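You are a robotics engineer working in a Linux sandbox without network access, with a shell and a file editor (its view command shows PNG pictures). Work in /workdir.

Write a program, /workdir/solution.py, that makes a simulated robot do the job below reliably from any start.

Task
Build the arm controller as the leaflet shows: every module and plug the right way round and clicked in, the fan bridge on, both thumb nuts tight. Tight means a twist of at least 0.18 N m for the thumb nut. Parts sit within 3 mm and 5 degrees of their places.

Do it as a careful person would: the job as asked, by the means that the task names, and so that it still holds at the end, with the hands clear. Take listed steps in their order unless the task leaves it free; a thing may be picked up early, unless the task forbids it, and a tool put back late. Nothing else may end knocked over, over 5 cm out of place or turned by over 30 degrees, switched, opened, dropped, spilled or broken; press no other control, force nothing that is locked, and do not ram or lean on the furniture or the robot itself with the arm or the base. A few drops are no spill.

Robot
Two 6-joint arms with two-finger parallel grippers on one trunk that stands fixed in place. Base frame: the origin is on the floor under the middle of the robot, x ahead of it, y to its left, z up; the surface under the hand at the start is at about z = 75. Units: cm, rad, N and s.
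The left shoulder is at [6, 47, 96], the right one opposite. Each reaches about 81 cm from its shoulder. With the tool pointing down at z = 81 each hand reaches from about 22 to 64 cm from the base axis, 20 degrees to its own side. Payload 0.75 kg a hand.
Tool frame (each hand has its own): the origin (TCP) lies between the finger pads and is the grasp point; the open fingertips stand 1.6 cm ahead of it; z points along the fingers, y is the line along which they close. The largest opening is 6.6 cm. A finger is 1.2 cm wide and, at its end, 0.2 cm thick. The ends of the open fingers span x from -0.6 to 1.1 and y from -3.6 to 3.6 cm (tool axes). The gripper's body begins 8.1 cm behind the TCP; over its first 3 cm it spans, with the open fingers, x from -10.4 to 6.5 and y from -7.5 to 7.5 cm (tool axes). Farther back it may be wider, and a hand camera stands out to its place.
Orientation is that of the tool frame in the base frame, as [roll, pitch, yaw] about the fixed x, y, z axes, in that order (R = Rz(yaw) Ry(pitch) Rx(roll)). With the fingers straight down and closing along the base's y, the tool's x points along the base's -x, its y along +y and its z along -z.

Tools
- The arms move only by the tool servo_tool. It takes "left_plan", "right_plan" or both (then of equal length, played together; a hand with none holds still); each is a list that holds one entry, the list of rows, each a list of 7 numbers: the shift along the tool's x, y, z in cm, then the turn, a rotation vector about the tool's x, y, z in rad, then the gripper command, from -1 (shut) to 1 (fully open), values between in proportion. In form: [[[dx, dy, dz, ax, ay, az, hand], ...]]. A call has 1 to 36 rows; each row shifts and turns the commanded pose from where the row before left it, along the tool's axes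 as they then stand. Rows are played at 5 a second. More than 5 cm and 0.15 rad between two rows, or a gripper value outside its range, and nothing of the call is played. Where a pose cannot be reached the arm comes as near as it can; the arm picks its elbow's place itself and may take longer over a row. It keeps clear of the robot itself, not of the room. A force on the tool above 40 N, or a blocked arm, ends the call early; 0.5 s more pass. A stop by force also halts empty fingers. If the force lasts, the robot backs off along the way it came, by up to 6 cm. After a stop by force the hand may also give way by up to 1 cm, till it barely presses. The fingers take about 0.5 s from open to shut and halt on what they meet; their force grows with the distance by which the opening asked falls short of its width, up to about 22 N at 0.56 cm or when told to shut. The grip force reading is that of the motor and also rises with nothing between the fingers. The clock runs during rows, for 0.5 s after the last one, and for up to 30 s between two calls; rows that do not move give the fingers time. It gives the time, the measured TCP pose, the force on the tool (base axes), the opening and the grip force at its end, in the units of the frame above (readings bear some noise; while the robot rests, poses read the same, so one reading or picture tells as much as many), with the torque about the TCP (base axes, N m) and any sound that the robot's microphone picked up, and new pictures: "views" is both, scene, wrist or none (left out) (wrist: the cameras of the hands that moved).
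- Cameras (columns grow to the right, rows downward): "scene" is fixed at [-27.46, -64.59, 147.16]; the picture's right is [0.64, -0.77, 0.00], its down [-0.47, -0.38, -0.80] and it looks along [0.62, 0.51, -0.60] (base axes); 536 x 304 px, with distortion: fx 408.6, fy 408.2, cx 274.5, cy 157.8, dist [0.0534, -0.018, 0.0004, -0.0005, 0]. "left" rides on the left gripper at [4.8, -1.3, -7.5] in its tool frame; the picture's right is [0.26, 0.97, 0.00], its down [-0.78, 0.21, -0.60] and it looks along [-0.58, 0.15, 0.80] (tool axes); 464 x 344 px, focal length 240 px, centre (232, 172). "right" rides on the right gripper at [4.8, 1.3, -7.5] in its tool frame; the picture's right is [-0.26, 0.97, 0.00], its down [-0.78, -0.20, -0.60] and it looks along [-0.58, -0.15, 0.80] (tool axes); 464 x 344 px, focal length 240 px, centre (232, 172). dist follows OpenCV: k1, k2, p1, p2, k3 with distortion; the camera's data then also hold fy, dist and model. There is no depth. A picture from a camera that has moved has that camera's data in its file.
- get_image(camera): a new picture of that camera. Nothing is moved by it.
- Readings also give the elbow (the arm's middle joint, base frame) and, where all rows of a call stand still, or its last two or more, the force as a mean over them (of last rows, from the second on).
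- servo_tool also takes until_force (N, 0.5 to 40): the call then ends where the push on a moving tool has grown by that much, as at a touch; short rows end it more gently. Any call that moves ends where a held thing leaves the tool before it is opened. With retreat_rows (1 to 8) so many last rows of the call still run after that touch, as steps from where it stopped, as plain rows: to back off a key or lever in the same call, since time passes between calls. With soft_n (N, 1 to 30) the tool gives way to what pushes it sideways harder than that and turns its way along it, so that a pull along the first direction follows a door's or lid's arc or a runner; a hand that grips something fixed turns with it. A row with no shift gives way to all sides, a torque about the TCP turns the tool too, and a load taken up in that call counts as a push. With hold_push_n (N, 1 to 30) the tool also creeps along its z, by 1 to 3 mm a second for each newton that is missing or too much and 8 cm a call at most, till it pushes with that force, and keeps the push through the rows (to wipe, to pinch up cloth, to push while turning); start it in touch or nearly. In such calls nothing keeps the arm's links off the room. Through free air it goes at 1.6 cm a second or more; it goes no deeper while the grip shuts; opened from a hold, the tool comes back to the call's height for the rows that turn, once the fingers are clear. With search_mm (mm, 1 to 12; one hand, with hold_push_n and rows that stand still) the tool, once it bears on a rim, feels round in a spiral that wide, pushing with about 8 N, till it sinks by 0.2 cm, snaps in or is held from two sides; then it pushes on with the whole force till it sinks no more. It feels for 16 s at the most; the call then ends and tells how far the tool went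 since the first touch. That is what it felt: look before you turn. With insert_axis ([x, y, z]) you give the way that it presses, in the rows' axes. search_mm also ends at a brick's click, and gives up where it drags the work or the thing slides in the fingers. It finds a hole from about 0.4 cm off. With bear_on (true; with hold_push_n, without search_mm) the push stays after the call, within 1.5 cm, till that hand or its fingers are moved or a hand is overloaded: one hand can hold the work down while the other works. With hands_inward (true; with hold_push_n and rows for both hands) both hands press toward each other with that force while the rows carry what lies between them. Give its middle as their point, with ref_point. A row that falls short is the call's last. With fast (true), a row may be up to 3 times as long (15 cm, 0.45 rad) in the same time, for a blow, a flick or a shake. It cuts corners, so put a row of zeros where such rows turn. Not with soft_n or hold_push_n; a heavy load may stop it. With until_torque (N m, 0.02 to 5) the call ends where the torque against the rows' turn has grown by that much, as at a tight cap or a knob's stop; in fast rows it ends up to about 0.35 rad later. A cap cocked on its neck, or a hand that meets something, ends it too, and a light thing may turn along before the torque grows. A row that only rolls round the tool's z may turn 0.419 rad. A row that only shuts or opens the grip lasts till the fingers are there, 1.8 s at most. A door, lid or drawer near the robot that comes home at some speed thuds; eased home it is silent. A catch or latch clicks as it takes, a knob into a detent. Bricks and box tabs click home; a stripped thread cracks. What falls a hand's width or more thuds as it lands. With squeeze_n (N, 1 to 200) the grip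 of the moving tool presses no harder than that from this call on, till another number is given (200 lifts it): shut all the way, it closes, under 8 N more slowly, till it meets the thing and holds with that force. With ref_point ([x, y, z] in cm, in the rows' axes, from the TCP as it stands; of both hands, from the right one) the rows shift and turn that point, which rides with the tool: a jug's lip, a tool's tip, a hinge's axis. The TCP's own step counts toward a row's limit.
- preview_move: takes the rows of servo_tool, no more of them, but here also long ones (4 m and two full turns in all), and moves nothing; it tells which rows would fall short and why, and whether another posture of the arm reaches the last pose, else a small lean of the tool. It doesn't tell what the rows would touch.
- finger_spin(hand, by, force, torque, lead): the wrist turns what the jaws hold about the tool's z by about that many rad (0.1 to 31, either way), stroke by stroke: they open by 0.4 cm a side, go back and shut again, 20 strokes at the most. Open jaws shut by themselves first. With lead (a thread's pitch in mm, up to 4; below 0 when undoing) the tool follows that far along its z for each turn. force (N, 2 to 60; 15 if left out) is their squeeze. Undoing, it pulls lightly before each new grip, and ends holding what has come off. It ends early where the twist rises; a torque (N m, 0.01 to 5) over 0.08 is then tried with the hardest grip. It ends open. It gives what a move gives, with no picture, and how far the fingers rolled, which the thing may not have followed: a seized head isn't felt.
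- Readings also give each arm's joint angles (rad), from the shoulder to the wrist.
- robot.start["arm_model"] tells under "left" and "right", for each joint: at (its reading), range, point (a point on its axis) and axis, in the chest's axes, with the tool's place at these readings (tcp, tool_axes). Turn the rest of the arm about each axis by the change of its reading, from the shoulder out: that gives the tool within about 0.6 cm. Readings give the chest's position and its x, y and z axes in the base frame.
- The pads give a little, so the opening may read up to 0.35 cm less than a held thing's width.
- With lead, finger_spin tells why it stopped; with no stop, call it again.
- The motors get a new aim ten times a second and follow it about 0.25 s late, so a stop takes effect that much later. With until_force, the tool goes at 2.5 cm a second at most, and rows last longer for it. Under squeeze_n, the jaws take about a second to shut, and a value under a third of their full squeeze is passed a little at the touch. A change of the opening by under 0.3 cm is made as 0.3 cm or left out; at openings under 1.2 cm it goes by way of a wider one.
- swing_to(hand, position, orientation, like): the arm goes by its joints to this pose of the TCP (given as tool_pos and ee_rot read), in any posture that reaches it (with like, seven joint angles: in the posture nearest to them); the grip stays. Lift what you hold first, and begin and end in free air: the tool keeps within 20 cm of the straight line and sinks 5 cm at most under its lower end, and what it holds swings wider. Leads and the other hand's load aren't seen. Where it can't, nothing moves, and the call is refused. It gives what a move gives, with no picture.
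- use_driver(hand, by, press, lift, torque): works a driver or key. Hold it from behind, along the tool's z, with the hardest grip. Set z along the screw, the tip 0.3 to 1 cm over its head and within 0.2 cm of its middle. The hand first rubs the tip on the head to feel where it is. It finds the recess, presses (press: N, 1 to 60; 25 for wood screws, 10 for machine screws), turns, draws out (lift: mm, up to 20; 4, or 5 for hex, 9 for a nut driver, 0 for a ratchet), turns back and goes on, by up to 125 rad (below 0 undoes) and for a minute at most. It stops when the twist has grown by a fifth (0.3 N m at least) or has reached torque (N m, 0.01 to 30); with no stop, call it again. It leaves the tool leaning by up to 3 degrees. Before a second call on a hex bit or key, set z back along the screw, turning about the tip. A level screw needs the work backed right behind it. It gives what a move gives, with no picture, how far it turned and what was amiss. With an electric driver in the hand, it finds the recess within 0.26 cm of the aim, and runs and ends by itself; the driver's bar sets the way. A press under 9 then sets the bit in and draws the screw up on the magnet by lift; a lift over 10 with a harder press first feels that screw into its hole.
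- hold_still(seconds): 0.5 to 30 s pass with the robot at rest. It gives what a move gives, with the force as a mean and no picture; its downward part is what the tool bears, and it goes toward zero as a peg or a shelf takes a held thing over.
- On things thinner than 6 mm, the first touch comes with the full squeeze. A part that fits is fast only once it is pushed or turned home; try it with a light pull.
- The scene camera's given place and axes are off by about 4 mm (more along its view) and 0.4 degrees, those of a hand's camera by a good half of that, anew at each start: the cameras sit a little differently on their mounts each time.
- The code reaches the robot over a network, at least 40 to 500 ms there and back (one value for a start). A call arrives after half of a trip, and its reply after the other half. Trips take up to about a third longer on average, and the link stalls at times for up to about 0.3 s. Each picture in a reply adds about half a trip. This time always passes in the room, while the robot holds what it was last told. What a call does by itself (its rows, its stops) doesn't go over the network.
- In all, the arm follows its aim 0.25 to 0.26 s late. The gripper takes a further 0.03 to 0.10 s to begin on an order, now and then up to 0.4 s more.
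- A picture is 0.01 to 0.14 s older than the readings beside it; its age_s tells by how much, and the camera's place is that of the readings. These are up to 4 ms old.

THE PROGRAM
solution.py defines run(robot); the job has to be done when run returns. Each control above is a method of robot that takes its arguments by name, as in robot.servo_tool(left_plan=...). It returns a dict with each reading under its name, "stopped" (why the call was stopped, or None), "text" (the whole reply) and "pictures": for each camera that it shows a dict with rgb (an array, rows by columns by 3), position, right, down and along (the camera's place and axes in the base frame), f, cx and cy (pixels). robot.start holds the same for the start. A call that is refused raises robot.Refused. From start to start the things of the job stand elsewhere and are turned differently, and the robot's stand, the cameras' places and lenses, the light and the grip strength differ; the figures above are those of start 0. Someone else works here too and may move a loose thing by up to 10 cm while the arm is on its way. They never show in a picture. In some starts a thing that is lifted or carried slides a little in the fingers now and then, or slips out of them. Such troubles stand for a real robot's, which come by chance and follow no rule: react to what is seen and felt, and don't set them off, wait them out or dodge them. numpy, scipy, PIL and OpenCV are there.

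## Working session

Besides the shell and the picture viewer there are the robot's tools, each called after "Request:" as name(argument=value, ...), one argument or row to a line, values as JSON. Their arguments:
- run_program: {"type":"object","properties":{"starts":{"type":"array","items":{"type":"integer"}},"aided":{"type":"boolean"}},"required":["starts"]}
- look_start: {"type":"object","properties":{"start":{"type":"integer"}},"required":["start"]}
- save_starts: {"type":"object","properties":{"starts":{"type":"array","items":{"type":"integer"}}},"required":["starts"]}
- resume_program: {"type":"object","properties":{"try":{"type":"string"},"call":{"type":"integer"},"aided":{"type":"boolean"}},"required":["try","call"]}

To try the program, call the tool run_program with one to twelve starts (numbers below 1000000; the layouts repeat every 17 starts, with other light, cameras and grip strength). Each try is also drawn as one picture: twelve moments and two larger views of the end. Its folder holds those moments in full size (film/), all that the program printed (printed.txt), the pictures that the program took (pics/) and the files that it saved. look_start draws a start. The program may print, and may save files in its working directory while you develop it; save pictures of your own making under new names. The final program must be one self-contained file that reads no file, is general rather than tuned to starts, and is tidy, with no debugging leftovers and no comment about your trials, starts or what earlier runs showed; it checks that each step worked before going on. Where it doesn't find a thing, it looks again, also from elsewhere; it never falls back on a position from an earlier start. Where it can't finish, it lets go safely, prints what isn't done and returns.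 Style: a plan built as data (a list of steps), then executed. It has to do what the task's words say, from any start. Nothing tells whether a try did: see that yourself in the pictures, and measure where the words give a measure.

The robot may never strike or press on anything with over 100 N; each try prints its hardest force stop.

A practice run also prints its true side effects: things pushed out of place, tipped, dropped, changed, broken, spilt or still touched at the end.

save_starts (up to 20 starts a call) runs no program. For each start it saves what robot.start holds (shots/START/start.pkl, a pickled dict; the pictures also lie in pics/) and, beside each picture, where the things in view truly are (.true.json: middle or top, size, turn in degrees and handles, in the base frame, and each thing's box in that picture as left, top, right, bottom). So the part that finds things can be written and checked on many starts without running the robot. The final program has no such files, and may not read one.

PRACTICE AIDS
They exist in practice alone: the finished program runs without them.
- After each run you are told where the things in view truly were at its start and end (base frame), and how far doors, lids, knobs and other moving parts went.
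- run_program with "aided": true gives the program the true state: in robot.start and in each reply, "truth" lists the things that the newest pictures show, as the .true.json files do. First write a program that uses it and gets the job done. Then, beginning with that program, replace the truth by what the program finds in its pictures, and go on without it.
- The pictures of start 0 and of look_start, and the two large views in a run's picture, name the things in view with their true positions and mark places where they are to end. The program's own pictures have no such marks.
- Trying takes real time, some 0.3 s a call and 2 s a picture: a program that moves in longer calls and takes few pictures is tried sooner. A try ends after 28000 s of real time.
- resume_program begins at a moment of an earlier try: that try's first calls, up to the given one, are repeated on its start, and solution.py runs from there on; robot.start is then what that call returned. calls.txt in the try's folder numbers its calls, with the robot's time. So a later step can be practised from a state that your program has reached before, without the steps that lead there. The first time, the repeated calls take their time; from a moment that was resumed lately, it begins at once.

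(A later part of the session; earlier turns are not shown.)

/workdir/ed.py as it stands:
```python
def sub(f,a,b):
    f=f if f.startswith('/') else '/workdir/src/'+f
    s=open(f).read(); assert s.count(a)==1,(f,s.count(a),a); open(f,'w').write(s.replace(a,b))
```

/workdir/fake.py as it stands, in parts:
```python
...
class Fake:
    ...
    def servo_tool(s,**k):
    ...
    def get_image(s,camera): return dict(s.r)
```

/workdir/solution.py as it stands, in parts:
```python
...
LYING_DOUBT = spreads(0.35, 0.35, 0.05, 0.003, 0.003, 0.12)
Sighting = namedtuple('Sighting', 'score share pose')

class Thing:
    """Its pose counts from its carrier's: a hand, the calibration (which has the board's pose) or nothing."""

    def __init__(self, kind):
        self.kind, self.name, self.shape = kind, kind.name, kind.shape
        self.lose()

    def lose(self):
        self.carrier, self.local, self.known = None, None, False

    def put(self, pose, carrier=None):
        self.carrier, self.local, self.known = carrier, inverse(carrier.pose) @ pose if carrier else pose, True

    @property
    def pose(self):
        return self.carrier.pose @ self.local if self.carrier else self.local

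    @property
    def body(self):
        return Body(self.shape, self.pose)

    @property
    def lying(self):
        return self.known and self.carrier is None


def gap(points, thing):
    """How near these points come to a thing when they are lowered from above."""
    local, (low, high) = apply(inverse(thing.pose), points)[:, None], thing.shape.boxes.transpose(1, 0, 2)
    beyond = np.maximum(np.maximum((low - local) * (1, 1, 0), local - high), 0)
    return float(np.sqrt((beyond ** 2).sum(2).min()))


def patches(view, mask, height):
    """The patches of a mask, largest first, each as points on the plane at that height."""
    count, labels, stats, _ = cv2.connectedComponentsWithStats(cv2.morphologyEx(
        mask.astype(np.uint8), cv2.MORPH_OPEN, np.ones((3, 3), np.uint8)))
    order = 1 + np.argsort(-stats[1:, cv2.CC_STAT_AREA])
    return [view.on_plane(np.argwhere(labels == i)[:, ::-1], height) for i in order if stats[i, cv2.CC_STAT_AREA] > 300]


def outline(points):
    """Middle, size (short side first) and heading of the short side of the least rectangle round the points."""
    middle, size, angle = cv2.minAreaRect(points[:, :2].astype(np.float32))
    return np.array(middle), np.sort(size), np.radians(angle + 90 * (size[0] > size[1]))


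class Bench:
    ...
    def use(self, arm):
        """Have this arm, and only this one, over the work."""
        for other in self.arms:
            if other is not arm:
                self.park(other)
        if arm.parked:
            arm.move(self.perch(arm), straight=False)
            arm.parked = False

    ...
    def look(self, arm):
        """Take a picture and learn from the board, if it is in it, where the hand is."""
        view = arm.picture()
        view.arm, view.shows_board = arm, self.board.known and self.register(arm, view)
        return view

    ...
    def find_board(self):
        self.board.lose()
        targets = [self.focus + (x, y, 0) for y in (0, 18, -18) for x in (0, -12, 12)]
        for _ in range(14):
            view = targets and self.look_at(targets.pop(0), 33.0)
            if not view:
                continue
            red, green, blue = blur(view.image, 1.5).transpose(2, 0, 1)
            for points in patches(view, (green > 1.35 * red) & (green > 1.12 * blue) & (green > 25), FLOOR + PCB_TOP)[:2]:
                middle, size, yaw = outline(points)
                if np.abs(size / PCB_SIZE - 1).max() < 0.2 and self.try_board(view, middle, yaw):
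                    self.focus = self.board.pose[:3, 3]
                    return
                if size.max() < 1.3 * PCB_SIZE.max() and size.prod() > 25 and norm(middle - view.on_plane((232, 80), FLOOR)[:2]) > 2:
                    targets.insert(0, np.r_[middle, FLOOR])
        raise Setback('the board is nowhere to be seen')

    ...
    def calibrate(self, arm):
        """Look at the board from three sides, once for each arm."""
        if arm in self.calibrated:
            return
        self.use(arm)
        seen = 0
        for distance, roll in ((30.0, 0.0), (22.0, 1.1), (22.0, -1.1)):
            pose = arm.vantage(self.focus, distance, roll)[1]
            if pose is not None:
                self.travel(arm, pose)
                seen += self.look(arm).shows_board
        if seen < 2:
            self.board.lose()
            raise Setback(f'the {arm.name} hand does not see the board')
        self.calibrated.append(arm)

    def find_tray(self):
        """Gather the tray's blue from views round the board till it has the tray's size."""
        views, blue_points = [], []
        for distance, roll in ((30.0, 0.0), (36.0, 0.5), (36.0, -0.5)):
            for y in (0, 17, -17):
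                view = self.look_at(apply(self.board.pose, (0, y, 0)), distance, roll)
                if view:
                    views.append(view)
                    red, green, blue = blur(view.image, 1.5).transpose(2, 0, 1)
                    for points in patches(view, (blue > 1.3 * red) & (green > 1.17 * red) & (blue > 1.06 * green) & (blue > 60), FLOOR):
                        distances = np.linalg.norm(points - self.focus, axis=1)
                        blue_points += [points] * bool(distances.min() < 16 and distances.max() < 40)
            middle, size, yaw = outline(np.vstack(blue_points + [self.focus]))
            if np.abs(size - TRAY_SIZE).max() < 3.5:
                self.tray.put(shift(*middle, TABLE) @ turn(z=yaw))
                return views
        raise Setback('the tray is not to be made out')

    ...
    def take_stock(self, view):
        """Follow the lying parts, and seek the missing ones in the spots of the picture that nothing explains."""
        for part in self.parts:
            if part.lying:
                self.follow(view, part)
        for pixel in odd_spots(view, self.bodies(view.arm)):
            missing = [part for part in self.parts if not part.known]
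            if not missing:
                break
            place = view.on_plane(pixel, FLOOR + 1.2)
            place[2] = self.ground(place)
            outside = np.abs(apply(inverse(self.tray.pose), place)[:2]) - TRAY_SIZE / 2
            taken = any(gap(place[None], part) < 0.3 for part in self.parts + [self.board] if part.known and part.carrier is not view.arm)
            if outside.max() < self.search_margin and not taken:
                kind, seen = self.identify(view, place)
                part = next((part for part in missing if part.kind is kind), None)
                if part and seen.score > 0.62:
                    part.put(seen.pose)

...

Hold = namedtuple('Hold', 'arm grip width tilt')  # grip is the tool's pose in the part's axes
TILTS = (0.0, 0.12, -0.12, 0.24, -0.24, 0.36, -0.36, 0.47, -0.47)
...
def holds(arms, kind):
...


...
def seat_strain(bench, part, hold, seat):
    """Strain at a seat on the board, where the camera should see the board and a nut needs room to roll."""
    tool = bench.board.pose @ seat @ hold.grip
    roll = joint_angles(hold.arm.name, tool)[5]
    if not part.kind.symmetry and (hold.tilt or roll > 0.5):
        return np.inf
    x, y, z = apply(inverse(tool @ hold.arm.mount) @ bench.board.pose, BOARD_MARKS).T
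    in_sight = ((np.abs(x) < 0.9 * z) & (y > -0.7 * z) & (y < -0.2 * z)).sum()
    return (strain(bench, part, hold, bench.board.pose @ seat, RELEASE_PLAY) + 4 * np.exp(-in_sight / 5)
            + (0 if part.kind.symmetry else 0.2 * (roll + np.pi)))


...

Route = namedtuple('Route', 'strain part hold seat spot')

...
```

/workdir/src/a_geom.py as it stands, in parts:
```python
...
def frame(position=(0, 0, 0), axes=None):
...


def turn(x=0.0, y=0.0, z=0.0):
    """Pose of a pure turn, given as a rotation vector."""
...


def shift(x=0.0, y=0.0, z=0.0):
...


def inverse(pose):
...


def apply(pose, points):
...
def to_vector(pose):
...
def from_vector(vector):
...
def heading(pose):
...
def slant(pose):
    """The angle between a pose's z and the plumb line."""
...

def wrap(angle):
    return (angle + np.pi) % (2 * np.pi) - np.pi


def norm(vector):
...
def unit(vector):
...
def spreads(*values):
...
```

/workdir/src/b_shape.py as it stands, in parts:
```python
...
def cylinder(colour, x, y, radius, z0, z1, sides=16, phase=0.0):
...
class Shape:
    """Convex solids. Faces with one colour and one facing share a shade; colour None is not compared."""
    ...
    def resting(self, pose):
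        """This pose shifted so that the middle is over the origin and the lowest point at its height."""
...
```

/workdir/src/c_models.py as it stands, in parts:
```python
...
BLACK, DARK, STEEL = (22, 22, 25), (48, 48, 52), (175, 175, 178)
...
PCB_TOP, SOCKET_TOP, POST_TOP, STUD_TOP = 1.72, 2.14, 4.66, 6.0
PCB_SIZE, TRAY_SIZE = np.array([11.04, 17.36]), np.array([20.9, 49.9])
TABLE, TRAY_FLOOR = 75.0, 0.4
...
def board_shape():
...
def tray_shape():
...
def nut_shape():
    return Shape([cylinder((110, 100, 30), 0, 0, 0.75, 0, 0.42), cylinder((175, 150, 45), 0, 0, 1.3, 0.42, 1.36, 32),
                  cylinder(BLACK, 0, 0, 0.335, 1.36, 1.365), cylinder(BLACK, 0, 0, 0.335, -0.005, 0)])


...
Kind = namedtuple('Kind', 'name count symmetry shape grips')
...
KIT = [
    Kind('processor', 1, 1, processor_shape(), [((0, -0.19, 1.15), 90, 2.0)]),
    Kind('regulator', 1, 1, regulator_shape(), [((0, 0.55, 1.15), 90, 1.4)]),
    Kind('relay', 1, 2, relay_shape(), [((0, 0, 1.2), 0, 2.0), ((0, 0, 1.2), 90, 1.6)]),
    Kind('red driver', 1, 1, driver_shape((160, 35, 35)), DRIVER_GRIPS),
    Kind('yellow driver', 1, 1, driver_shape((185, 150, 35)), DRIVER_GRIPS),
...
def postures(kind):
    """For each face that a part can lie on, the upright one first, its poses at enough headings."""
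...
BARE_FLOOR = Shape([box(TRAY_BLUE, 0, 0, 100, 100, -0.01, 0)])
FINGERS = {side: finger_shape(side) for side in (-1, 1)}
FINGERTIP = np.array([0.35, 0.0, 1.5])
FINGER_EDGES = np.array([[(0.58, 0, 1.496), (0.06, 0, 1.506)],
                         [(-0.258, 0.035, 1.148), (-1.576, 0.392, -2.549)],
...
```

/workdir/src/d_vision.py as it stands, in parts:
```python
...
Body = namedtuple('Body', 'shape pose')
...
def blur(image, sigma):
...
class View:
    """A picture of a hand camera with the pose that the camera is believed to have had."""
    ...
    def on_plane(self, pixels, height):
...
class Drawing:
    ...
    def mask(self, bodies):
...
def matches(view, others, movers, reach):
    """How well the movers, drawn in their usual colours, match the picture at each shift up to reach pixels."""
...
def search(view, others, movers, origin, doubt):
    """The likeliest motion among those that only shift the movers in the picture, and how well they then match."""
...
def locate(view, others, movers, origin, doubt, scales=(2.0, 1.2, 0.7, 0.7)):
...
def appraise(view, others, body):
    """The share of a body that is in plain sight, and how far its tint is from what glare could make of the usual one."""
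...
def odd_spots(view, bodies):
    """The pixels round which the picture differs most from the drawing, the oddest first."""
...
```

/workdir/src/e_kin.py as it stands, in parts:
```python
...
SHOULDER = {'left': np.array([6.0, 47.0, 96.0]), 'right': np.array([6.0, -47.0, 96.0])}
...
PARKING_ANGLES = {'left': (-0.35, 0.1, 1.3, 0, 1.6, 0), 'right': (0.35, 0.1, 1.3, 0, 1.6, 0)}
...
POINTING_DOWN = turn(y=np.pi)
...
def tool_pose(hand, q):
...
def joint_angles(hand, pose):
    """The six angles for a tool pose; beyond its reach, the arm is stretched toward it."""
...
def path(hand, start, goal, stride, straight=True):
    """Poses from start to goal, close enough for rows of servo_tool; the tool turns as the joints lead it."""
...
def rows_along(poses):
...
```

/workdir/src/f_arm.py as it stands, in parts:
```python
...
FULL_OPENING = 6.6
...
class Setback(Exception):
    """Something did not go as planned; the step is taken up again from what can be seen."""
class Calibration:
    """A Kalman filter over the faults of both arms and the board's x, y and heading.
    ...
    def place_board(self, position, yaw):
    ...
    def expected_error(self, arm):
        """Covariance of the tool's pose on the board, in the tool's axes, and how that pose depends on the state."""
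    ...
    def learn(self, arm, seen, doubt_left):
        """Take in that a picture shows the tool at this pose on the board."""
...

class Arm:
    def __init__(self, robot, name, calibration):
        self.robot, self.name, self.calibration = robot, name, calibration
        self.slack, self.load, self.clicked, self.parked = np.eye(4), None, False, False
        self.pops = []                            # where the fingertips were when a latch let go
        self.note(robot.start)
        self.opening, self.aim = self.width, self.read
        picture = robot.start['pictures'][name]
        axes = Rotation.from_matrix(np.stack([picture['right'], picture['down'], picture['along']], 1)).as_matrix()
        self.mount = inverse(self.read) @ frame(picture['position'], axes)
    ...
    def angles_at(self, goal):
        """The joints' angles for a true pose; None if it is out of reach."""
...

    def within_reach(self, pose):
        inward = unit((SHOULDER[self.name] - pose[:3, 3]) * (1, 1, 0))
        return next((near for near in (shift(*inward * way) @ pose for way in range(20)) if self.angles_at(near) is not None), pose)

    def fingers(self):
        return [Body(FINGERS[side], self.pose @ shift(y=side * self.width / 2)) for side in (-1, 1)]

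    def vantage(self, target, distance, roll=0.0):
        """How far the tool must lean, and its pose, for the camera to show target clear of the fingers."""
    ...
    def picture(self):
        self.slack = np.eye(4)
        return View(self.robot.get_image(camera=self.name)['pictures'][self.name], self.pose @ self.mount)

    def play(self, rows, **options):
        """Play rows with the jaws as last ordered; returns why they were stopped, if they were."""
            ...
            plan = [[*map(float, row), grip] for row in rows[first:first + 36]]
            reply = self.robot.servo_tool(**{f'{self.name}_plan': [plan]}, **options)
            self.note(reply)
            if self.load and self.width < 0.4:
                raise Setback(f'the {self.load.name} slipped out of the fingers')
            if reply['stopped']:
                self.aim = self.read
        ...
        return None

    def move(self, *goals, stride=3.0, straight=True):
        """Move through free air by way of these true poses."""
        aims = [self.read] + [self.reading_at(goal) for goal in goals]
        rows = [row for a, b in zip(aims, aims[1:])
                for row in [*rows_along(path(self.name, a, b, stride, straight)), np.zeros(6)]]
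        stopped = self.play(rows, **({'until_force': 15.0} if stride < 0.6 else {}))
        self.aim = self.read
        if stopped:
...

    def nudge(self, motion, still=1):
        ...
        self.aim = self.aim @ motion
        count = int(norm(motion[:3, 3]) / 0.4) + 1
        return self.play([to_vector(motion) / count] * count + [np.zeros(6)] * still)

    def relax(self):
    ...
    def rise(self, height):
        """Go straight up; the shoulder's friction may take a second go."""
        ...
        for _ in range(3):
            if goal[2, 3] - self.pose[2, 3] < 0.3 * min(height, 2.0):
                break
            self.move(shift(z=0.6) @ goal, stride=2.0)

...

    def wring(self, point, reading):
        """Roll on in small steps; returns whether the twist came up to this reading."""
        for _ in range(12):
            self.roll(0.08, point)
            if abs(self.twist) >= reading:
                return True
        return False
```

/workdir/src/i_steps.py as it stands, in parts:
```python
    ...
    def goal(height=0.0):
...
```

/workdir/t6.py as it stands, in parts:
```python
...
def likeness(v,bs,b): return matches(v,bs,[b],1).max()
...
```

```bash
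cd /workdir && rm -rf old/src_028 && cp -r src old/src_028 && python3 - <<'E'
from ed import sub
sub('a_geom.py','''def wrap(angle):''','''def levelled(pose):
    """The upright pose at the same place whose x lies under the most level of this pose's axes."""
    x, y = pose[:2, np.argmin(np.abs(pose[2, :3]))]
    return shift(*pose[:3, 3]) @ turn(z=np.arctan2(y, x))


def lattice(low, high, spacing):
    """Points that fill a box, its corners among them."""
    lines = [np.linspace(a, b, int(np.ceil((b - a) / spacing)) + 1) for a, b in zip(low, high)]
    return np.stack(np.meshgrid(*lines), -1).reshape(-1, len(lines))


def wrap(angle):''')
sub('c_models.py','''    return Shape([cylinder((110, 100, 30), 0, 0, 0.75, 0, 0.42), cylinder((175, 150, 45), 0, 0, 1.3, 0.42, 1.36, 32),
                  cylinder(BLACK, 0, 0, 0.335, 1.36, 1.365), cylinder(BLACK, 0, 0, 0.335, -0.005, 0)])
''','''    brass, glint, knurl = (145, 105, 22), (175, 138, 45), (65, 90, 55)
    top = [(glint, 1.305), (brass, 1.245), (glint, 0.385), (BLACK, 0.335)]
    return Shape([cylinder(knurl, 0, 0, 1.305, 0.42, 1.35, 32), cylinder(brass, 0, 0, 1.3, 0.417, 0.42, 32),
                  cylinder((110, 100, 30), 0, 0, 0.75, 0.003, 0.417), cylinder(brass, 0, 0, 0.75, 0, 0.003),
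                  cylinder(BLACK, 0, 0, 0.335, -0.003, 0)]
                 + [cylinder(colour, 0, 0, radius, 1.35, 1.353 + 0.003 * i, 32) for i, (colour, radius) in enumerate(top)])
''')
sub('c_models.py','''FINGER_EDGES =''','''PALM_POINTS = np.vstack([lattice((-10.4, -7.5, -7.8), (6.5, 7.5, -7.8), 1.5), cylinder(None, 0, 0, 4.5, -20, -20, 8)[1]])
FINGER_EDGES =''')
open('src/c_models.py','a').write('''

def finger_points(finger):
    shank = np.linspace(finger.points[4:8], finger.points[:4], 20)
    return np.vstack([*shank, *(shank + np.roll(shank, 1, 1)) / 2, finger.points[8:]])


FINGER_POINTS = {side: finger_points(finger) for side, finger in FINGERS.items()}


def open_fingers(opening):
    """Points on the outside of both fingers, in the tool's axes."""
    return np.vstack([points + (0, side * opening / 2, 0) for side, points in FINGER_POINTS.items()])
''')
F='f_arm.py'
sub(F,'''    def fingers(self):
        return [Body(FINGERS[side], self.pose @ shift(y=side * self.width / 2)) for side in (-1, 1)]

''','')
sub(F,'''    def within_reach(self, pose):
        inward = unit((SHOULDER[self.name] - pose[:3, 3]) * (1, 1, 0))
        return next((near for near in (shift(*inward * way) @ pose for way in range(20)) if self.angles_at(near) is not None), pose)

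''','')
sub(F,'''        return View(self.robot.get_image(camera=self.name)['pictures'][self.name], self.pose @ self.mount)
''','''        return HandView(self.robot.get_image(camera=self.name)['pictures'][self.name], self)
''')
sub(F,'''class Arm:
''','''class HandView(View):
    """A view that knows the hand it was taken from."""

    def __init__(self, picture, arm):
        super().__init__(picture, arm.pose @ arm.mount)
        self.arm, self.width, self.shows_board = arm, arm.width, False

    def fingers(self):
        return [Body(shape, self.pose @ inverse(self.arm.mount) @ shift(y=side * self.width / 2)) for side, shape in FINGERS.items()]


class Arm:
''')
sub(F,'''            reply = self.robot.servo_tool(**{f'{self.name}_plan': [plan]}, **options)
''','''            try:
                reply = self.robot.servo_tool(**{f'{self.name}_plan': [plan]}, **options)
            except self.robot.Refused as refusal:
                raise Setback(f'a move was refused: {refusal}') from refusal
''')
sub(F,'''        rows = [row for a, b in zip(aims, aims[1:])
                for row in [*rows_along(path(self.name, a, b, stride, straight)), np.zeros(6)]]
        stopped = self.play(rows, **({'until_force': 15.0} if stride < 0.6 else {}))
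''','''        rows = [row for a, b in zip(aims, aims[1:]) for row in rows_along(path(self.name, a, b, stride, straight))]
        stopped = self.play(rows + [np.zeros(6)])
''')
sub(F,'''        count = int(norm(motion[:3, 3]) / 0.4) + 1
        return self.play([to_vector(motion) / count] * count + [np.zeros(6)] * still)
''','''        way = to_vector(motion)
        count = int(max(norm(way[:3]) / 0.4, norm(way[3:]) / 0.1)) + 1
        return self.play([way / count] * count + [np.zeros(6)] * still)
''')
sub(F,'''            if goal[2, 3] - self.pose[2, 3] < 0.3 * min(height, 2.0):
''','''            if goal[2, 3] - self.pose[2, 3] < 0.4:
''')
s=open('src/f_arm.py').read()
s=s[:s.index('    def wring(')]+'''    def wring(self, point, reading):
        """Roll on in small steps till the twist comes up to this reading. Returns the highest, as a mean of several."""
        highest = 0.0
        for _ in range(16):
            self.roll(0.05, point)
            twists = [self.twist]
            while len(twists) < 5 and abs(np.mean(twists)) > 0.7 * reading:
                self.play(np.zeros((1, 6)))
                twists.append(self.twist)
            highest = max(highest, abs(np.mean(twists)))
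            if highest >= reading:
                break
        return highest
'''
open('src/f_arm.py','w').write(s)
E
cat > src/g_bench.py <<'E'


# ---------------------------------------------------------------- what lies where

FLOOR = TABLE + TRAY_FLOOR
SAFE_HEIGHT, TRANSIT_HEIGHT = 108.0, FLOOR + 9.8  # of the tool: over all that stands near, and over the board
TALL = 103.0                                      # things beyond the tray's ends may be this high
PLATFORM = (19.0, 83.2)                           # front and top of the robot's own deck
CLEARANCE = 1.2
LYING_DOUBT = spreads(0.35, 0.35, 0.05, 0.003, 0.003, 0.12)
FLAT_DOUBT, LEANING_DOUBT = spreads(0.2, 0.2, 0.02, 0.002, 0.002, 0.2), spreads(0.2, 0.2, 0.15, 0.15, 0.15, 0.2)
VIEW_DOUBT = spreads(0.12, 0.12, 0.03, 0.003, 0.003, 0.01)
SURE, LIKELY, STILL_THERE = 0.62, 0.45, 0.33      # scores of a likeness
Sighting = namedtuple('Sighting', 'score share pose doubt')


class Thing:
    """Its pose counts from its carrier's: a hand, the calibration (which has the board's pose) or nothing."""

    def __init__(self, kind):
        self.kind, self.name, self.shape = kind, kind.name, kind.shape
        self.carrier, self.local, self.known = None, None, False
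        self.last_seen, self.doubtful = None, False

    def lose(self):
        self.last_seen = self.middle if self.known else self.last_seen
        self.carrier, self.known, self.doubtful = None, False, self.last_seen is not None

    def put(self, pose, carrier=None):
        self.carrier, self.local, self.known = carrier, inverse(carrier.pose) @ pose if carrier else pose, True
        self.plumb = inverse(pose) @ levelled(pose)
        middles, halves = self.shape.boxes.mean(1), np.ptp(self.shape.boxes, axis=1) / 2
        middles, halves = middles @ self.plumb[:3, :3], halves @ np.abs(self.plumb[:3, :3])
        self.level_boxes = middles - halves, middles + halves

    @property
    def pose(self):
        return self.carrier.pose @ self.local if self.carrier else self.local

    @property
    def body(self):
        return Body(self.shape, self.pose)

    @property
    def middle(self):
        return apply(self.pose, self.shape.middle)

    @property
    def top(self):
        return apply(self.pose, self.shape.points)[:, 2].max()

    @property
    def upright(self):
        return slant(self.pose) < 0.5

    @property
    def lying(self):
        return self.known and self.carrier is None


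def gap(points, thing):
    """How near these points come to a thing when they are lowered from above."""
    local, (low, high) = apply(inverse(thing.pose @ thing.plumb), points)[:, None], thing.level_boxes
    beyond = np.maximum(np.maximum((low - local) * (1, 1, 0), local - high), 0)
    return float(np.sqrt((beyond ** 2).sum(2).min(initial=np.inf)))


class Relief:
    """The heights of some things over a grid on the table, each thing widened by a margin."""

    CORNER, CELL, CELLS = np.array([0.0, -70.0]), 0.2, np.array([450, 700])

    def __init__(self, things, margin):
        grid, tops = np.full(self.CELLS[::-1], TABLE, np.float32), []
        for thing in things:
            for (x0, y0, _), (x1, y1, z) in zip(*thing.level_boxes):
                tops.append(apply(thing.pose @ thing.plumb, [(x0, y0, z), (x1, y0, z), (x1, y1, z), (x0, y1, z)]))
        for top in sorted(tops, key=lambda top: top[0, 2]):
            cv2.fillConvexPoly(grid, self.cells(top), float(top[0, 2]))
        self.grid = cv2.dilate(grid, cv2.getStructuringElement(cv2.MORPH_ELLIPSE, (2 * round(margin / self.CELL) + 1,) * 2))
        self.grid[:, :round(PLATFORM[0] / self.CELL)] = PLATFORM[1]

    def cells(self, points):
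        return np.clip(np.rint((points[..., :2] - self.CORNER) / self.CELL), 0, self.CELLS - 1).astype(np.int32)

    def under(self, points):
        cells = self.cells(points)
        return self.grid[cells[..., 1], cells[..., 0]]

    def headroom(self, points):
        return (points[..., 2] - self.under(points)).min(-1)

    def behind(self, view, pixel):
        """Where a part would stand whose middle shows at this pixel."""
        for height in np.arange(FLOOR + 7.0, TABLE - 0.3, -0.2):
            point = view.on_plane(pixel, height + 1.2)
            if self.under(point) >= height:
                return np.r_[point[:2], self.under(point)]


def patches(view, mask, height):
    """The patches of a mask, largest first, each as points on the plane at that height."""
    count, labels, stats, _ = cv2.connectedComponentsWithStats(cv2.morphologyEx(
        mask.astype(np.uint8), cv2.MORPH_OPEN, np.ones((3, 3), np.uint8)))
    order = 1 + np.argsort(-stats[1:, cv2.CC_STAT_AREA])
    return [view.on_plane(np.argwhere(labels == i)[:, ::-1], height) for i in order if stats[i, cv2.CC_STAT_AREA] > 300]


def outline(points):
    """Middle, size (short side first) and heading of the short side of the least rectangle round the points."""
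    middle, size, angle = cv2.minAreaRect(points[:, :2].astype(np.float32))
    return np.array(middle), np.sort(size), np.radians(angle + 90 * (size[0] > size[1]))


def judge(view, others, body, doubt):
    """Fit a part's model to the picture, and score the likeness."""
    fit = locate(view, others, [body], shift(*apply(body.pose, body.shape.middle)), doubt, (1.5, 1.0, 0.7, 0.7))
    body = Body(body.shape, fit.motion @ body.pose)
    share, off_tint = appraise(view, others, body)
    score = (matches(view, others, [body], 1).max() + fit.agreement) / 2 - max(0.0, off_tint - 0.1)
    return Sighting(score, share, body.pose, fit.doubt)


def guesses(view, others, kind, place, tumbled):
    """The best sighting of a part that stands flat at a place and, if it may have tumbled, of one on each of its faces."""
    origin = shift(*place)
    for i, poses in enumerate(postures(kind)):
        trials = [(*search(view, others, [Body(kind.shape, origin @ pose)], origin, spreads(0.4, 0.4, 0, 0, 0, 0)), pose)
                  for pose in poses]
        motion, _, pose = max(trials, key=lambda trial: trial[1])
        body = Body(kind.shape, origin @ from_vector(motion) @ pose)
        if i == 0:
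            yield judge(view, others, body, FLAT_DOUBT)
        if not tumbled:
            break
        yield judge(view, others, body, LEANING_DOUBT)


def settle(scenes, kind, place):
    """The sighting of a part at a place that holds best in all these pairs of a view and the other things in it."""
    def track(seen):
        sightings = [seen]
        for view, others in scenes * 2:
            sightings.append(judge(view, others, Body(kind.shape, sightings[-1].pose), sightings[-1].doubt + VIEW_DOUBT))
        scores, shares = np.array([seen[:2] for seen in sightings[-len(scenes):]]).T
        flat = slant(sightings[-1].pose) < 0.03
        return sightings[-1]._replace(score=scores @ shares / max(shares.sum(), 1.0) + 0.03 * flat)

    firsts = [seen for scene in scenes for seen in sorted(guesses(*scene, kind, place, True), key=lambda seen: -seen.score)[:4]]
    return max(map(track, firsts), key=lambda seen: seen.score, default=Sighting(0.0, 0.0, None, None))


class Bench:
    def __init__(self, robot):
        self.calibration = Calibration()
        self.arms = [Arm(robot, name, self.calibration) for name in SHOULDER]
        self.board, self.tray = (Thing(Kind(name, 1, 1, shape, []))
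                                 for name, shape in (('board', board_shape()), ('tray', tray_shape())))
        self.parts = [Thing(kind) for kind in KIT for _ in range(kind.count)]
        self.focus = np.r_[np.mean([arm.read[:2, 3] for arm in self.arms], 0), FLOOR]
        self.calibrated = []

    def things(self, without=()):
        return [thing for thing in [self.tray, self.board] + self.parts if thing.known and thing not in without]

    def fitted(self):
        return [part for part in self.parts if part.carrier is self.calibration]

    def bodies(self, view, without=()):
        floor = [] if self.tray.known else [Body(BARE_FLOOR, shift(*self.focus))]
        return [thing.body for thing in self.things(without)] + floor + view.fingers()

    def relief(self, margin, without=()):
        return Relief([thing for thing in self.things(without) if thing.carrier not in self.arms], margin)

    def beyond_tray(self, points):
        """How far points lie outside the tray, across it and along it."""
        return np.abs(apply(inverse(self.tray.pose), points)[..., :2]) - TRAY_SIZE / 2

    def overhang(self, points):
        """How far the hand with these points reaches past the tray's ends, where something tall may stand."""
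        beyond = self.beyond_tray(points)[..., 1] if self.tray.known else 0.0
        return np.maximum(beyond * (points[..., 2] < TALL), 0).max(-1)

    # -------- getting about

    def use(self, arm):
        """Have this arm, and only this one, over the work."""
        for other in self.arms:
            if other is not arm:
                self.park(other)
        if arm.parked:
            arm.move(self.perch(arm), straight=False)
            arm.parked = False

    def perch(self, arm):
        outward = (self.focus if self.board.known else arm.pose[:3, 3]) - SHOULDER[arm.name]
        place = SHOULDER[arm.name][:2] + unit(outward[:2]) * min(norm(outward[:2]), 45.0)
        return shift(*place, SAFE_HEIGHT) @ turn(z=np.arctan2(outward[1], outward[0])) @ POINTING_DOWN

    def park(self, arm):
        if not arm.parked:
            self.travel(arm, self.perch(arm))
            arm.move(tool_pose(arm.name, PARKING_ANGLES[arm.name]), straight=False)
            arm.parked = True

    def travel(self, arm, goal, opening=None):
        """Go to goal clear of all that is known. A load is carried low, so that it has no height to fall from."""
        start, load, relief = arm.pose, arm.load, self.relief(CLEARANCE)
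        stride, least = (1.5, FLOOR) if load else (3.0, TRANSIT_HEIGHT)
        points = np.vstack([PALM_POINTS, open_fingers(arm.width)]
                           + ([apply(load.local, lattice(load.shape.low, load.shape.high, 1.5))] if load else []))

        def way(*stops):
            poses = np.array([start] + [pose for a, b in zip(stops, stops[1:]) for pose in path(arm.name, a, b, stride)[1:]])
            hands = np.array([apply(pose, points) for pose in poses])
            needs = np.maximum(poses[:, 2, 3] + CLEARANCE - relief.headroom(hands), least)
            needs[[0, -1]] = np.maximum(needs, poses[:, 2, 3])[[0, -1]]
            along = stride * np.arange(len(poses))
            heights = (needs - np.abs(along[:, None] - along)).max(1)
            heights = np.minimum(np.maximum.accumulate(heights), np.maximum.accumulate(heights[::-1])[::-1])
            hands[..., 2] += (heights - poses[:, 2, 3])[:, None]
            poses[:, 2, 3] = heights
            overhangs = self.overhang(hands)
            risk = (10 * (np.maximum(overhangs - max(1.5, *overhangs[[0, -1]]), 0) ** 2).sum()
                    + 20 * sum(arm.angles_at(pose) is None for pose in poses))
            return risk + len(poses) + (0.5 * (hands[..., 2].min(1) - FLOOR).sum() if load else 0), risk, poses

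        ways = [way(start, goal)]
        if self.tray.known and (load or ways[0][1] > 0):
            for via in apply(self.tray.pose, lattice((-8, -16, 0), (8, 16, 0), 4.0)):
                via[2] = max(start[2, 3], goal[2, 3]) if load else max(min(start[2, 3], goal[2, 3]), least)
                ways.append(way(start, frame(via, start[:3, :3]), frame(via, goal[:3, :3]), goal))
        poses = min(ways, key=lambda way: way[0])[2]
        arm.rise(poses[0][2, 3] - start[2, 3])
        arm.opening = opening or arm.opening
        arm.move(*poses[1:], poses[-1], goal, stride=1.5 * stride)

    def look_at(self, target, distance, roll=0.0):
        """Look at target with the hand that is better placed, from farther off if it has no room; None if out of reach."""
        arm = min(self.arms, key=lambda arm: arm.vantage(target, distance, roll)[0] + 0.35 * arm.parked)
        if self.board.known:
            self.calibrate(arm)
        relief, points = self.relief(CLEARANCE), np.vstack([PALM_POINTS, open_fingers(FULL_OPENING)])
        for distance in np.arange(distance, 45.0, 3.0):
            pose = arm.vantage(target, distance, roll)[1]
            if pose is not None and self.overhang(apply(pose, points)) < 2 and relief.headroom(apply(pose, points)) > 2:
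                self.use(arm)
                self.travel(arm, pose, FULL_OPENING)
                return self.look(arm)
        return None

    # -------- the board and the tray

    def look(self, arm):
        """Take a picture and learn from the board, if it is in it, where the hand is."""
        view = arm.picture()
        view.shows_board = self.board.known and self.register(view)
        return view

    def fit_board(self, view):
        built, doubt = [self.board] + self.fitted(), self.calibration.expected_error(view.arm)[0]
        scales = (2.0, 1.2, 0.7, 0.7) if view.arm in self.calibrated else (4.0, 3.0, 2.0, 1.2, 0.7, 0.7)
        return locate(view, self.bodies(view, built), [thing.body for thing in built], view.arm.pose, doubt, scales)

    def register(self, view):
        arm, fit = view.arm, self.fit_board(view)
        seen = inverse(fit.motion @ self.board.pose) @ arm.pose
        as_expected = arm in self.calibrated and norm((inverse(self.board.pose) @ arm.pose - seen)[:3, 3]) < 0.3
        if fit.agreement < (0.4 if as_expected else 0.55):
            return False
        self.calibration.learn(arm, seen, fit.doubt)
        view.pose = arm.pose @ arm.mount
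        return True

    def find_board(self):
        self.board.lose()
        targets = [self.focus + (x, y, 0) for y in (0, 18, -18) for x in (0, -12, 12)]
        for _ in range(14):
            view = targets and self.look_at(targets.pop(0), 33.0)
            if not view:
                continue
            red, green, blue = blur(view.image, 1.5).transpose(2, 0, 1)
            green = (green > 1.35 * red) & (green > 1.12 * blue) & (green > 25)
            if self.fitted():
                green = cv2.morphologyEx(green.astype(np.uint8), cv2.MORPH_CLOSE, np.ones((45, 45), np.uint8))
            for points in patches(view, green, FLOOR + PCB_TOP)[:2]:
                middle, size, yaw = outline(points)
                if np.abs(size / PCB_SIZE - 1).max() < 0.2 and self.try_board(view, middle, yaw):
                    self.focus, self.board.doubtful = self.board.pose[:3, 3], False
                    return
                if size.max() < 1.3 * PCB_SIZE.max() and size.prod() > 25 and norm(middle - view.on_plane((232, 80), FLOOR)[:2]) > 2:
                    targets.insert(0, np.r_[middle, FLOOR])
        raise Setback('the board is nowhere to be seen')

    def try_board(self, view, middle, yaw):
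        def agreement(yaw):
            self.calibration.place_board(middle, yaw)
            self.board.put(self.calibration.pose, self.calibration)
            return self.fit_board(view).agreement

        agreement(max((yaw, wrap(yaw + np.pi)), key=agreement))
        if not self.register(view):
            self.board.lose()
        return self.board.known

    def calibrate(self, arm):
        """Look at the board from three sides, once for each arm."""
        if arm in self.calibrated:
            return
        self.use(arm)
        seen = 0
        for distance, roll in ((30.0, 0.0), (22.0, 1.1), (22.0, -1.1)):
            pose = arm.vantage(self.focus, distance, roll)[1]
            if pose is not None:
                self.travel(arm, pose)
                seen += self.look(arm).shows_board
        if seen < 2:
            self.board.doubtful = True
            raise Setback(f'the {arm.name} hand does not see the board')
        self.calibrated.append(arm)

    def find_tray(self):
        """Gather the tray's blue from views round the board till it has the tray's size."""
        views, blue_points = [], []
        for distance, roll in ((30.0, 0.0), (36.0, 0.5), (36.0, -0.5)):
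            for y in (0, 17, -17):
                view = self.look_at(apply(self.board.pose, (0, y, 0)), distance, roll)
                if view:
                    views.append(view)
                    red, green, blue = blur(view.image, 1.5).transpose(2, 0, 1)
                    for points in patches(view, (blue > 1.3 * red) & (green > 1.17 * red) & (blue > 1.06 * green) & (blue > 60), FLOOR):
                        distances = np.linalg.norm(points - self.focus, axis=1)
                        blue_points += [points] * bool(distances.min() < 16 and distances.max() < 40)
            middle, size, yaw = outline(np.vstack(blue_points + [self.focus]))
            if np.abs(size - TRAY_SIZE).max() < 3.5:
                self.tray.put(shift(*middle, TABLE) @ turn(z=yaw))
                return views
        raise Setback('the tray is not to be made out')

    # -------- the loose parts

    def follow(self, view, part, least_share=0.7):
        """Correct a part's pose if the view should show it; lose the part if it is not there."""
        others, sight = self.bodies(view, [part]), part.middle - view.pose[:3, 3]
        if norm(sight) < 38 and unit(sight)[2] < -0.6 and appraise(view, others, part.body)[0] > least_share:
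            seen = judge(view, others, part.body, LYING_DOUBT)
            if seen.score > STILL_THERE:
                part.put(seen.pose, part.carrier)
            else:
                part.lose()

    def identify(self, view, place):
        """The sighting and the kind of part that best explain what is seen at a place."""
        others, best = self.bodies(view), (Sighting(0.0, 0.0, None, None), None)
        for kind in KIT:
            tumbled = any(part.kind is kind and part.doubtful and not part.known for part in self.parts)
            share, off_tint = appraise(view, others, Body(kind.shape, shift(*place) @ turn(z=heading(self.board.pose))))
            if share > 0.4 and (tumbled or off_tint < 0.55):
                for seen in guesses(view, others, kind, place, tumbled):
                    if seen.share > 0.6 and seen.score > best[0].score:
                        best = seen, kind
        return best

    def missing(self, kind=None):
        return [part for part in self.parts if not part.known and kind in (None, part.kind)]

    def take_stock(self, view, margin=0.0):
        """Follow the lying parts, and seek the missing ones in the spots of the picture that nothing explains.

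        Returns the sightings that call for a closer look, with their kinds, the best first.
        """
        for part in self.parts:
            if part.lying:
                self.follow(view, part)
        relief, hunches = self.relief(0.0), []
        for pixel in odd_spots(view, self.bodies(view)) if self.missing() else []:
            place = relief.behind(view, pixel)
            taken = any(gap(place[None], part) < 0.3 for part in self.parts if part.lying)
            on_board = place[2] > FLOOR + 1 and not any(part.doubtful for part in self.missing())
            if self.missing() and self.beyond_tray(place).max() < margin and not taken and not on_board:
                seen, kind = self.identify(view, place)
                if seen.score > SURE and self.missing(kind):
                    self.missing(kind)[0].put(seen.pose)
                elif seen.score > LIKELY:
                    hunches.append((seen, kind))
        return sorted(hunches, key=lambda hunch: -hunch[0].score)

    def examine(self, part):
        """Look at a part from three sides and settle how it lies; lose it if it is not there after all."""
        views = [self.look_at(part.middle, 18.0, roll) for roll in (0.0, 1.6, -1.6)]
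        place = np.r_[part.middle[:2], self.relief(0.0, [part]).under(part.middle)]
        seen = settle([(view, self.bodies(view, [part])) for view in views if view], part.kind, place)
        if seen.score > LIKELY:
            part.put(seen.pose)
            part.doubtful = False
        else:
            part.lose()

    def find_parts(self):
        """Look where the missing parts were last seen, then over the tray and beside it, till all are known."""
        vantages = [(np.r_[part.last_seen[:2], FLOOR], 24.0, roll, 12.0) for roll in (0.0, 1.6)
                    for part in self.parts if part.doubtful and part.last_seen is not None]
        vantages += [(apply(self.tray.pose, (x, y, TRAY_FLOOR)), distance, roll, margin)
                     for x, distance, roll, margin in ((0, 30, 0, 0), (5, 26, 0.5, 0), (-5, 26, -0.5, 12), (0, 30, -1.0, 12), (0, 30, 1.0, 12))
                     for y in (0, 16, -16)]
        tried = []
        while True:
            for part in self.parts:
                if part.lying and part.doubtful:
                    self.examine(part)
            if not self.missing() or not vantages:
                return
            *vantage, margin = vantages.pop(0)
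            view = self.look_at(*vantage)
            for seen, kind in self.take_stock(view, margin) if view else []:
                middle = apply(seen.pose, kind.shape.middle)
                if self.missing(kind) and all(norm(middle - other) > 1.5 for other in tried):
                    tried.append(middle)
                    part = self.missing(kind)[0]
                    part.put(seen.pose)
                    part.doubtful = True

    def survey(self):
        """See to it that the board, the tray and the parts are known."""
        if self.board.doubtful or not self.board.known:
            self.find_board()
        if not self.tray.known:
            for view in self.find_tray():
                self.take_stock(view)
        self.find_parts()
E
cat > src/h_grasp.py <<'E'


# ---------------------------------------------------------------- choosing a hand, a grip and a place

Hold = namedtuple('Hold', 'arm grip width')       # grip is the tool's pose in the part's axes
Route = namedtuple('Route', 'strain part hold seat spot')
TILTS = (0.0, 0.12, -0.12, 0.24, -0.24, 0.36, -0.36, 0.47, -0.47)
STEEPEST = (-0.85, 0.58)                          # tilts at which the gripper's body still clears the floor
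PICK_PLAY, RELEASE_PLAY = 1.5, 1.2                # how much wider than the part the jaws open
BOARD_MARKS = lattice((-5, -8, PCB_TOP), (5, 8, PCB_TOP), 2.0)
FERRY_STRAIN, OFF_TRAY_STRAIN = 6.0, 5.0


def upright_grips(part):
    tip = FINGERTIP if part.kind.symmetry else FINGERTIP * (0, 0, 1)
    return [(shift(*point) @ turn(z=np.radians(angle + flip)) @ POINTING_DOWN @ turn(y=tilt) @ shift(*-tip), width)
            for point, angle, width in part.kind.grips for flip in (0, 180) for tilt in TILTS]


def tumbled_grips(part):
    """Grips through the waist of a part that lies on its side or its head, across each of its level axes."""
    pose, size = part.pose, part.shape.high - part.shape.low
    waist, lowest = apply(pose, part.shape.waist), apply(pose, part.shape.points)[:, 2].min()
    axes = (pose if part.kind.symmetry else pose @ turn(z=np.arctan2(-pose[2, 0], pose[2, 1])))[:3, :3].T
    for across, width in zip([*axes, *-axes], [*size, *size]):
        if abs(across[2]) < 0.45 and width < FULL_OPENING - 1:
            sideways = unit(np.cross(across, (0, 0, -1)))
            for tilt in (STEEPEST[1], 0.3, 0.0, -0.3):
                tool = frame(waist, np.c_[sideways, across, np.cross(sideways, across)]) @ turn(y=tilt)
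                depth = min(0.35, (waist[2] - lowest - 0.5) / -tool[2, 2])
                yield inverse(pose) @ tool @ shift(z=depth) @ shift(*-FINGERTIP), width


def uprightness(pose):
    """Which way up a part comes to rest from this pose: 1 on its feet, 0 on a side, -1 on its head."""
    return np.sign(pose[2, 2]) * (np.argmax(np.abs(pose[2, :3])) == 2)


def best_posture(part, hold):
    """The pose, within the hand's tilts, in which to set a part down so that it comes to rest as upright as can be."""
    def badness(pose):
        up = pose[2, :3] if part.kind.symmetry else np.array([norm(pose[2, :2]), pose[2, 2]])
        too_tall = np.ptp(apply(pose, part.shape.points)[:, 2]) > 4.2
        return 1.8 * np.arccos(min(np.abs(up).max(), 1.0)) - uprightness(pose) + 3 * too_tall

    poses = [POINTING_DOWN @ turn(y=tilt) @ inverse(hold.grip) for tilt in np.linspace(*STEEPEST, 72)]
    return part.shape.resting(min(poses, key=badness))


class Planner:
    """Weighs the ways to handle one part among the other things as they now lie."""

    def __init__(self, bench, part):
        self.bench, self.part = bench, part
        self.relief, self.others = bench.relief(0.8, [part]), bench.things([part])
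        self.holds = [Hold(arm, grip, width) for arm in bench.arms
                      for grip, width in (upright_grips if part.upright else tumbled_grips)(part)]

    def strain(self, hold, pose, play):
        """How awkward it is to hold the part at this pose: by stretch, tilt, crowding and reaching past the tray's ends."""
        tool = pose @ hold.grip
        q, palm = hold.arm.angles_at(tool), apply(tool, PALM_POINTS)
        if q is None or self.relief.headroom(palm) < 0.3:
            return np.inf
        fingers = apply(tool, open_fingers(hold.width + play))
        low = fingers[fingers[:, 2] < FLOOR + 8]
        room = min([gap(low, thing) for thing in self.others if norm((thing.middle - tool[:3, 3])[:2]) < thing.shape.radius + 8]
                   + [np.linalg.norm(np.maximum(fingers[:, ::2] - PLATFORM, 0), axis=1).min()])
        excesses = [(1.0 - q[2]) / 0.3, slant(tool @ POINTING_DOWN) / 0.3, (0.5 - room) / 0.1, self.bench.overhang(palm) - 0.5]
        return float((np.maximum(excesses, 0) ** 2).sum())

    def seat_strain(self, hold, seat):
        """Strain at a seat on the board, where the camera should see the board and a nut needs room to roll."""
        board, is_nut = self.bench.board.pose, not self.part.kind.symmetry
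        tool = board @ seat @ hold.grip
        roll = joint_angles(hold.arm.name, tool)[5]
        if is_nut and (slant(tool @ POINTING_DOWN) > 0.05 or roll > 0.5):
            return np.inf
        x, y, z = apply(inverse(tool @ hold.arm.mount) @ board, BOARD_MARKS).T
        in_sight = ((np.abs(x) < 0.9 * z) & (y > -0.7 * z) & (y < -0.2 * z)).sum()
        return self.strain(hold, board @ seat, RELEASE_PLAY) + 4 * np.exp(-in_sight / 5) + 0.2 * (roll + np.pi) * is_nut

    def free_spots(self, postures, spacing):
        """Pairs of a detour and a pose where the part may be laid down, on the tray or just in front of it."""
        bench, shape = self.bench, self.part.shape
        places = apply(bench.tray.pose, lattice((-15, -21, 0), (15, 21, 0), spacing))
        in_front = (PLATFORM[0] + 8 < places[:, 0]) & (places[:, 0] < bench.tray.pose[0, 3])
        for posture in postures:
            ground = self.relief.under(places[:, None] + apply(posture, lattice(shape.low - 0.3, shape.high + 0.3, 1.0)))
            on_tray, on_table = (np.abs(ground - height).max(1) < 0.05 for height in (FLOOR, TABLE))
            for place, free, inside in zip(places, on_tray | (on_table & in_front), on_tray):
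                if free:
                    spot = shift(*place[:2], FLOOR if inside else TABLE) @ posture
                    yield OFF_TRAY_STRAIN * (not inside) + 0.05 * norm(to_vector(inverse(self.part.pose) @ spot) * (1, 1, 1, 5, 5, 5)), spot

    def any_way_round(self, posture):
        return self.free_spots([turn(z=yaw) @ posture for yaw in np.arange(8) * np.pi / 4], 3.0)

    def put_aside(self, hold):
        """The best route by which this hold lays the part down, as upright as can be."""
        posture = best_posture(self.part, hold)
        height = apply(posture, self.part.shape.middle)[2]
        routes = [Route(detour + 2 * height + self.strain(hold, spot, RELEASE_PLAY), self.part, hold, None, spot)
                  for detour, spot in self.any_way_round(posture)]
        return min(routes, key=lambda route: route.strain, default=Route(np.inf, self.part, hold, None, None))

    def onward(self, hold, seats):
        """What this hold can do: bring an upright part to a seat, or turn a tumbled one toward its feet."""
        if self.part.upright:
            return min((Route(self.seat_strain(hold, seat), self.part, hold, seat, None) for seat in seats),
                       key=lambda route: route.strain)
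        if uprightness(best_posture(self.part, hold)) > uprightness(self.part.pose):
            return self.put_aside(hold)
        return Route(np.inf, self.part, hold, None, None)

    def cheapest(self, strains, spot, play, limit):
        """The hold, if any, whose strain so far and at this spot add up to the least under limit; and that sum."""
        choice = None
        for i in np.argsort(strains):
            if strains[i] >= limit:
                break
            total = strains[i] + self.strain(self.holds[i], spot, play)
            if total < limit:
                limit, choice = total, self.holds[i]
        return limit, choice

    def best_route(self, seats):
        """The best way onward: at once, or first to a spot where the part is taken anew."""
        part = self.part
        picks = np.array([self.strain(hold, part.pose, PICK_PLAY) + hold.arm.parked for hold in self.holds])
        routes = [self.onward(hold, seats) for hold in self.holds]
        ends = np.array([route.strain for route in routes])
        if not np.isfinite(picks).any() or not np.isfinite(ends).any():
            return Route(np.inf, part, None, None, None)
        best = routes[np.argmin(picks + ends)]._replace(strain=(picks + ends).min())
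        if best.strain > picks.min() + ends.min() + FERRY_STRAIN:
            spots = (self.free_spots([turn(z=heading(self.bench.board.pose))], 1.5) if part.upright
                     else self.any_way_round(part.shape.resting(part.pose)))
            for detour, spot in spots:
                rest, second = self.cheapest(ends + detour + FERRY_STRAIN, spot, PICK_PLAY, best.strain - picks.min())
                total, first = self.cheapest(picks + rest, spot, RELEASE_PLAY, best.strain if second else 0)
                if first:
                    best = Route(total, part, first, None, spot)
        return best
E
```

```text
(no output)
```

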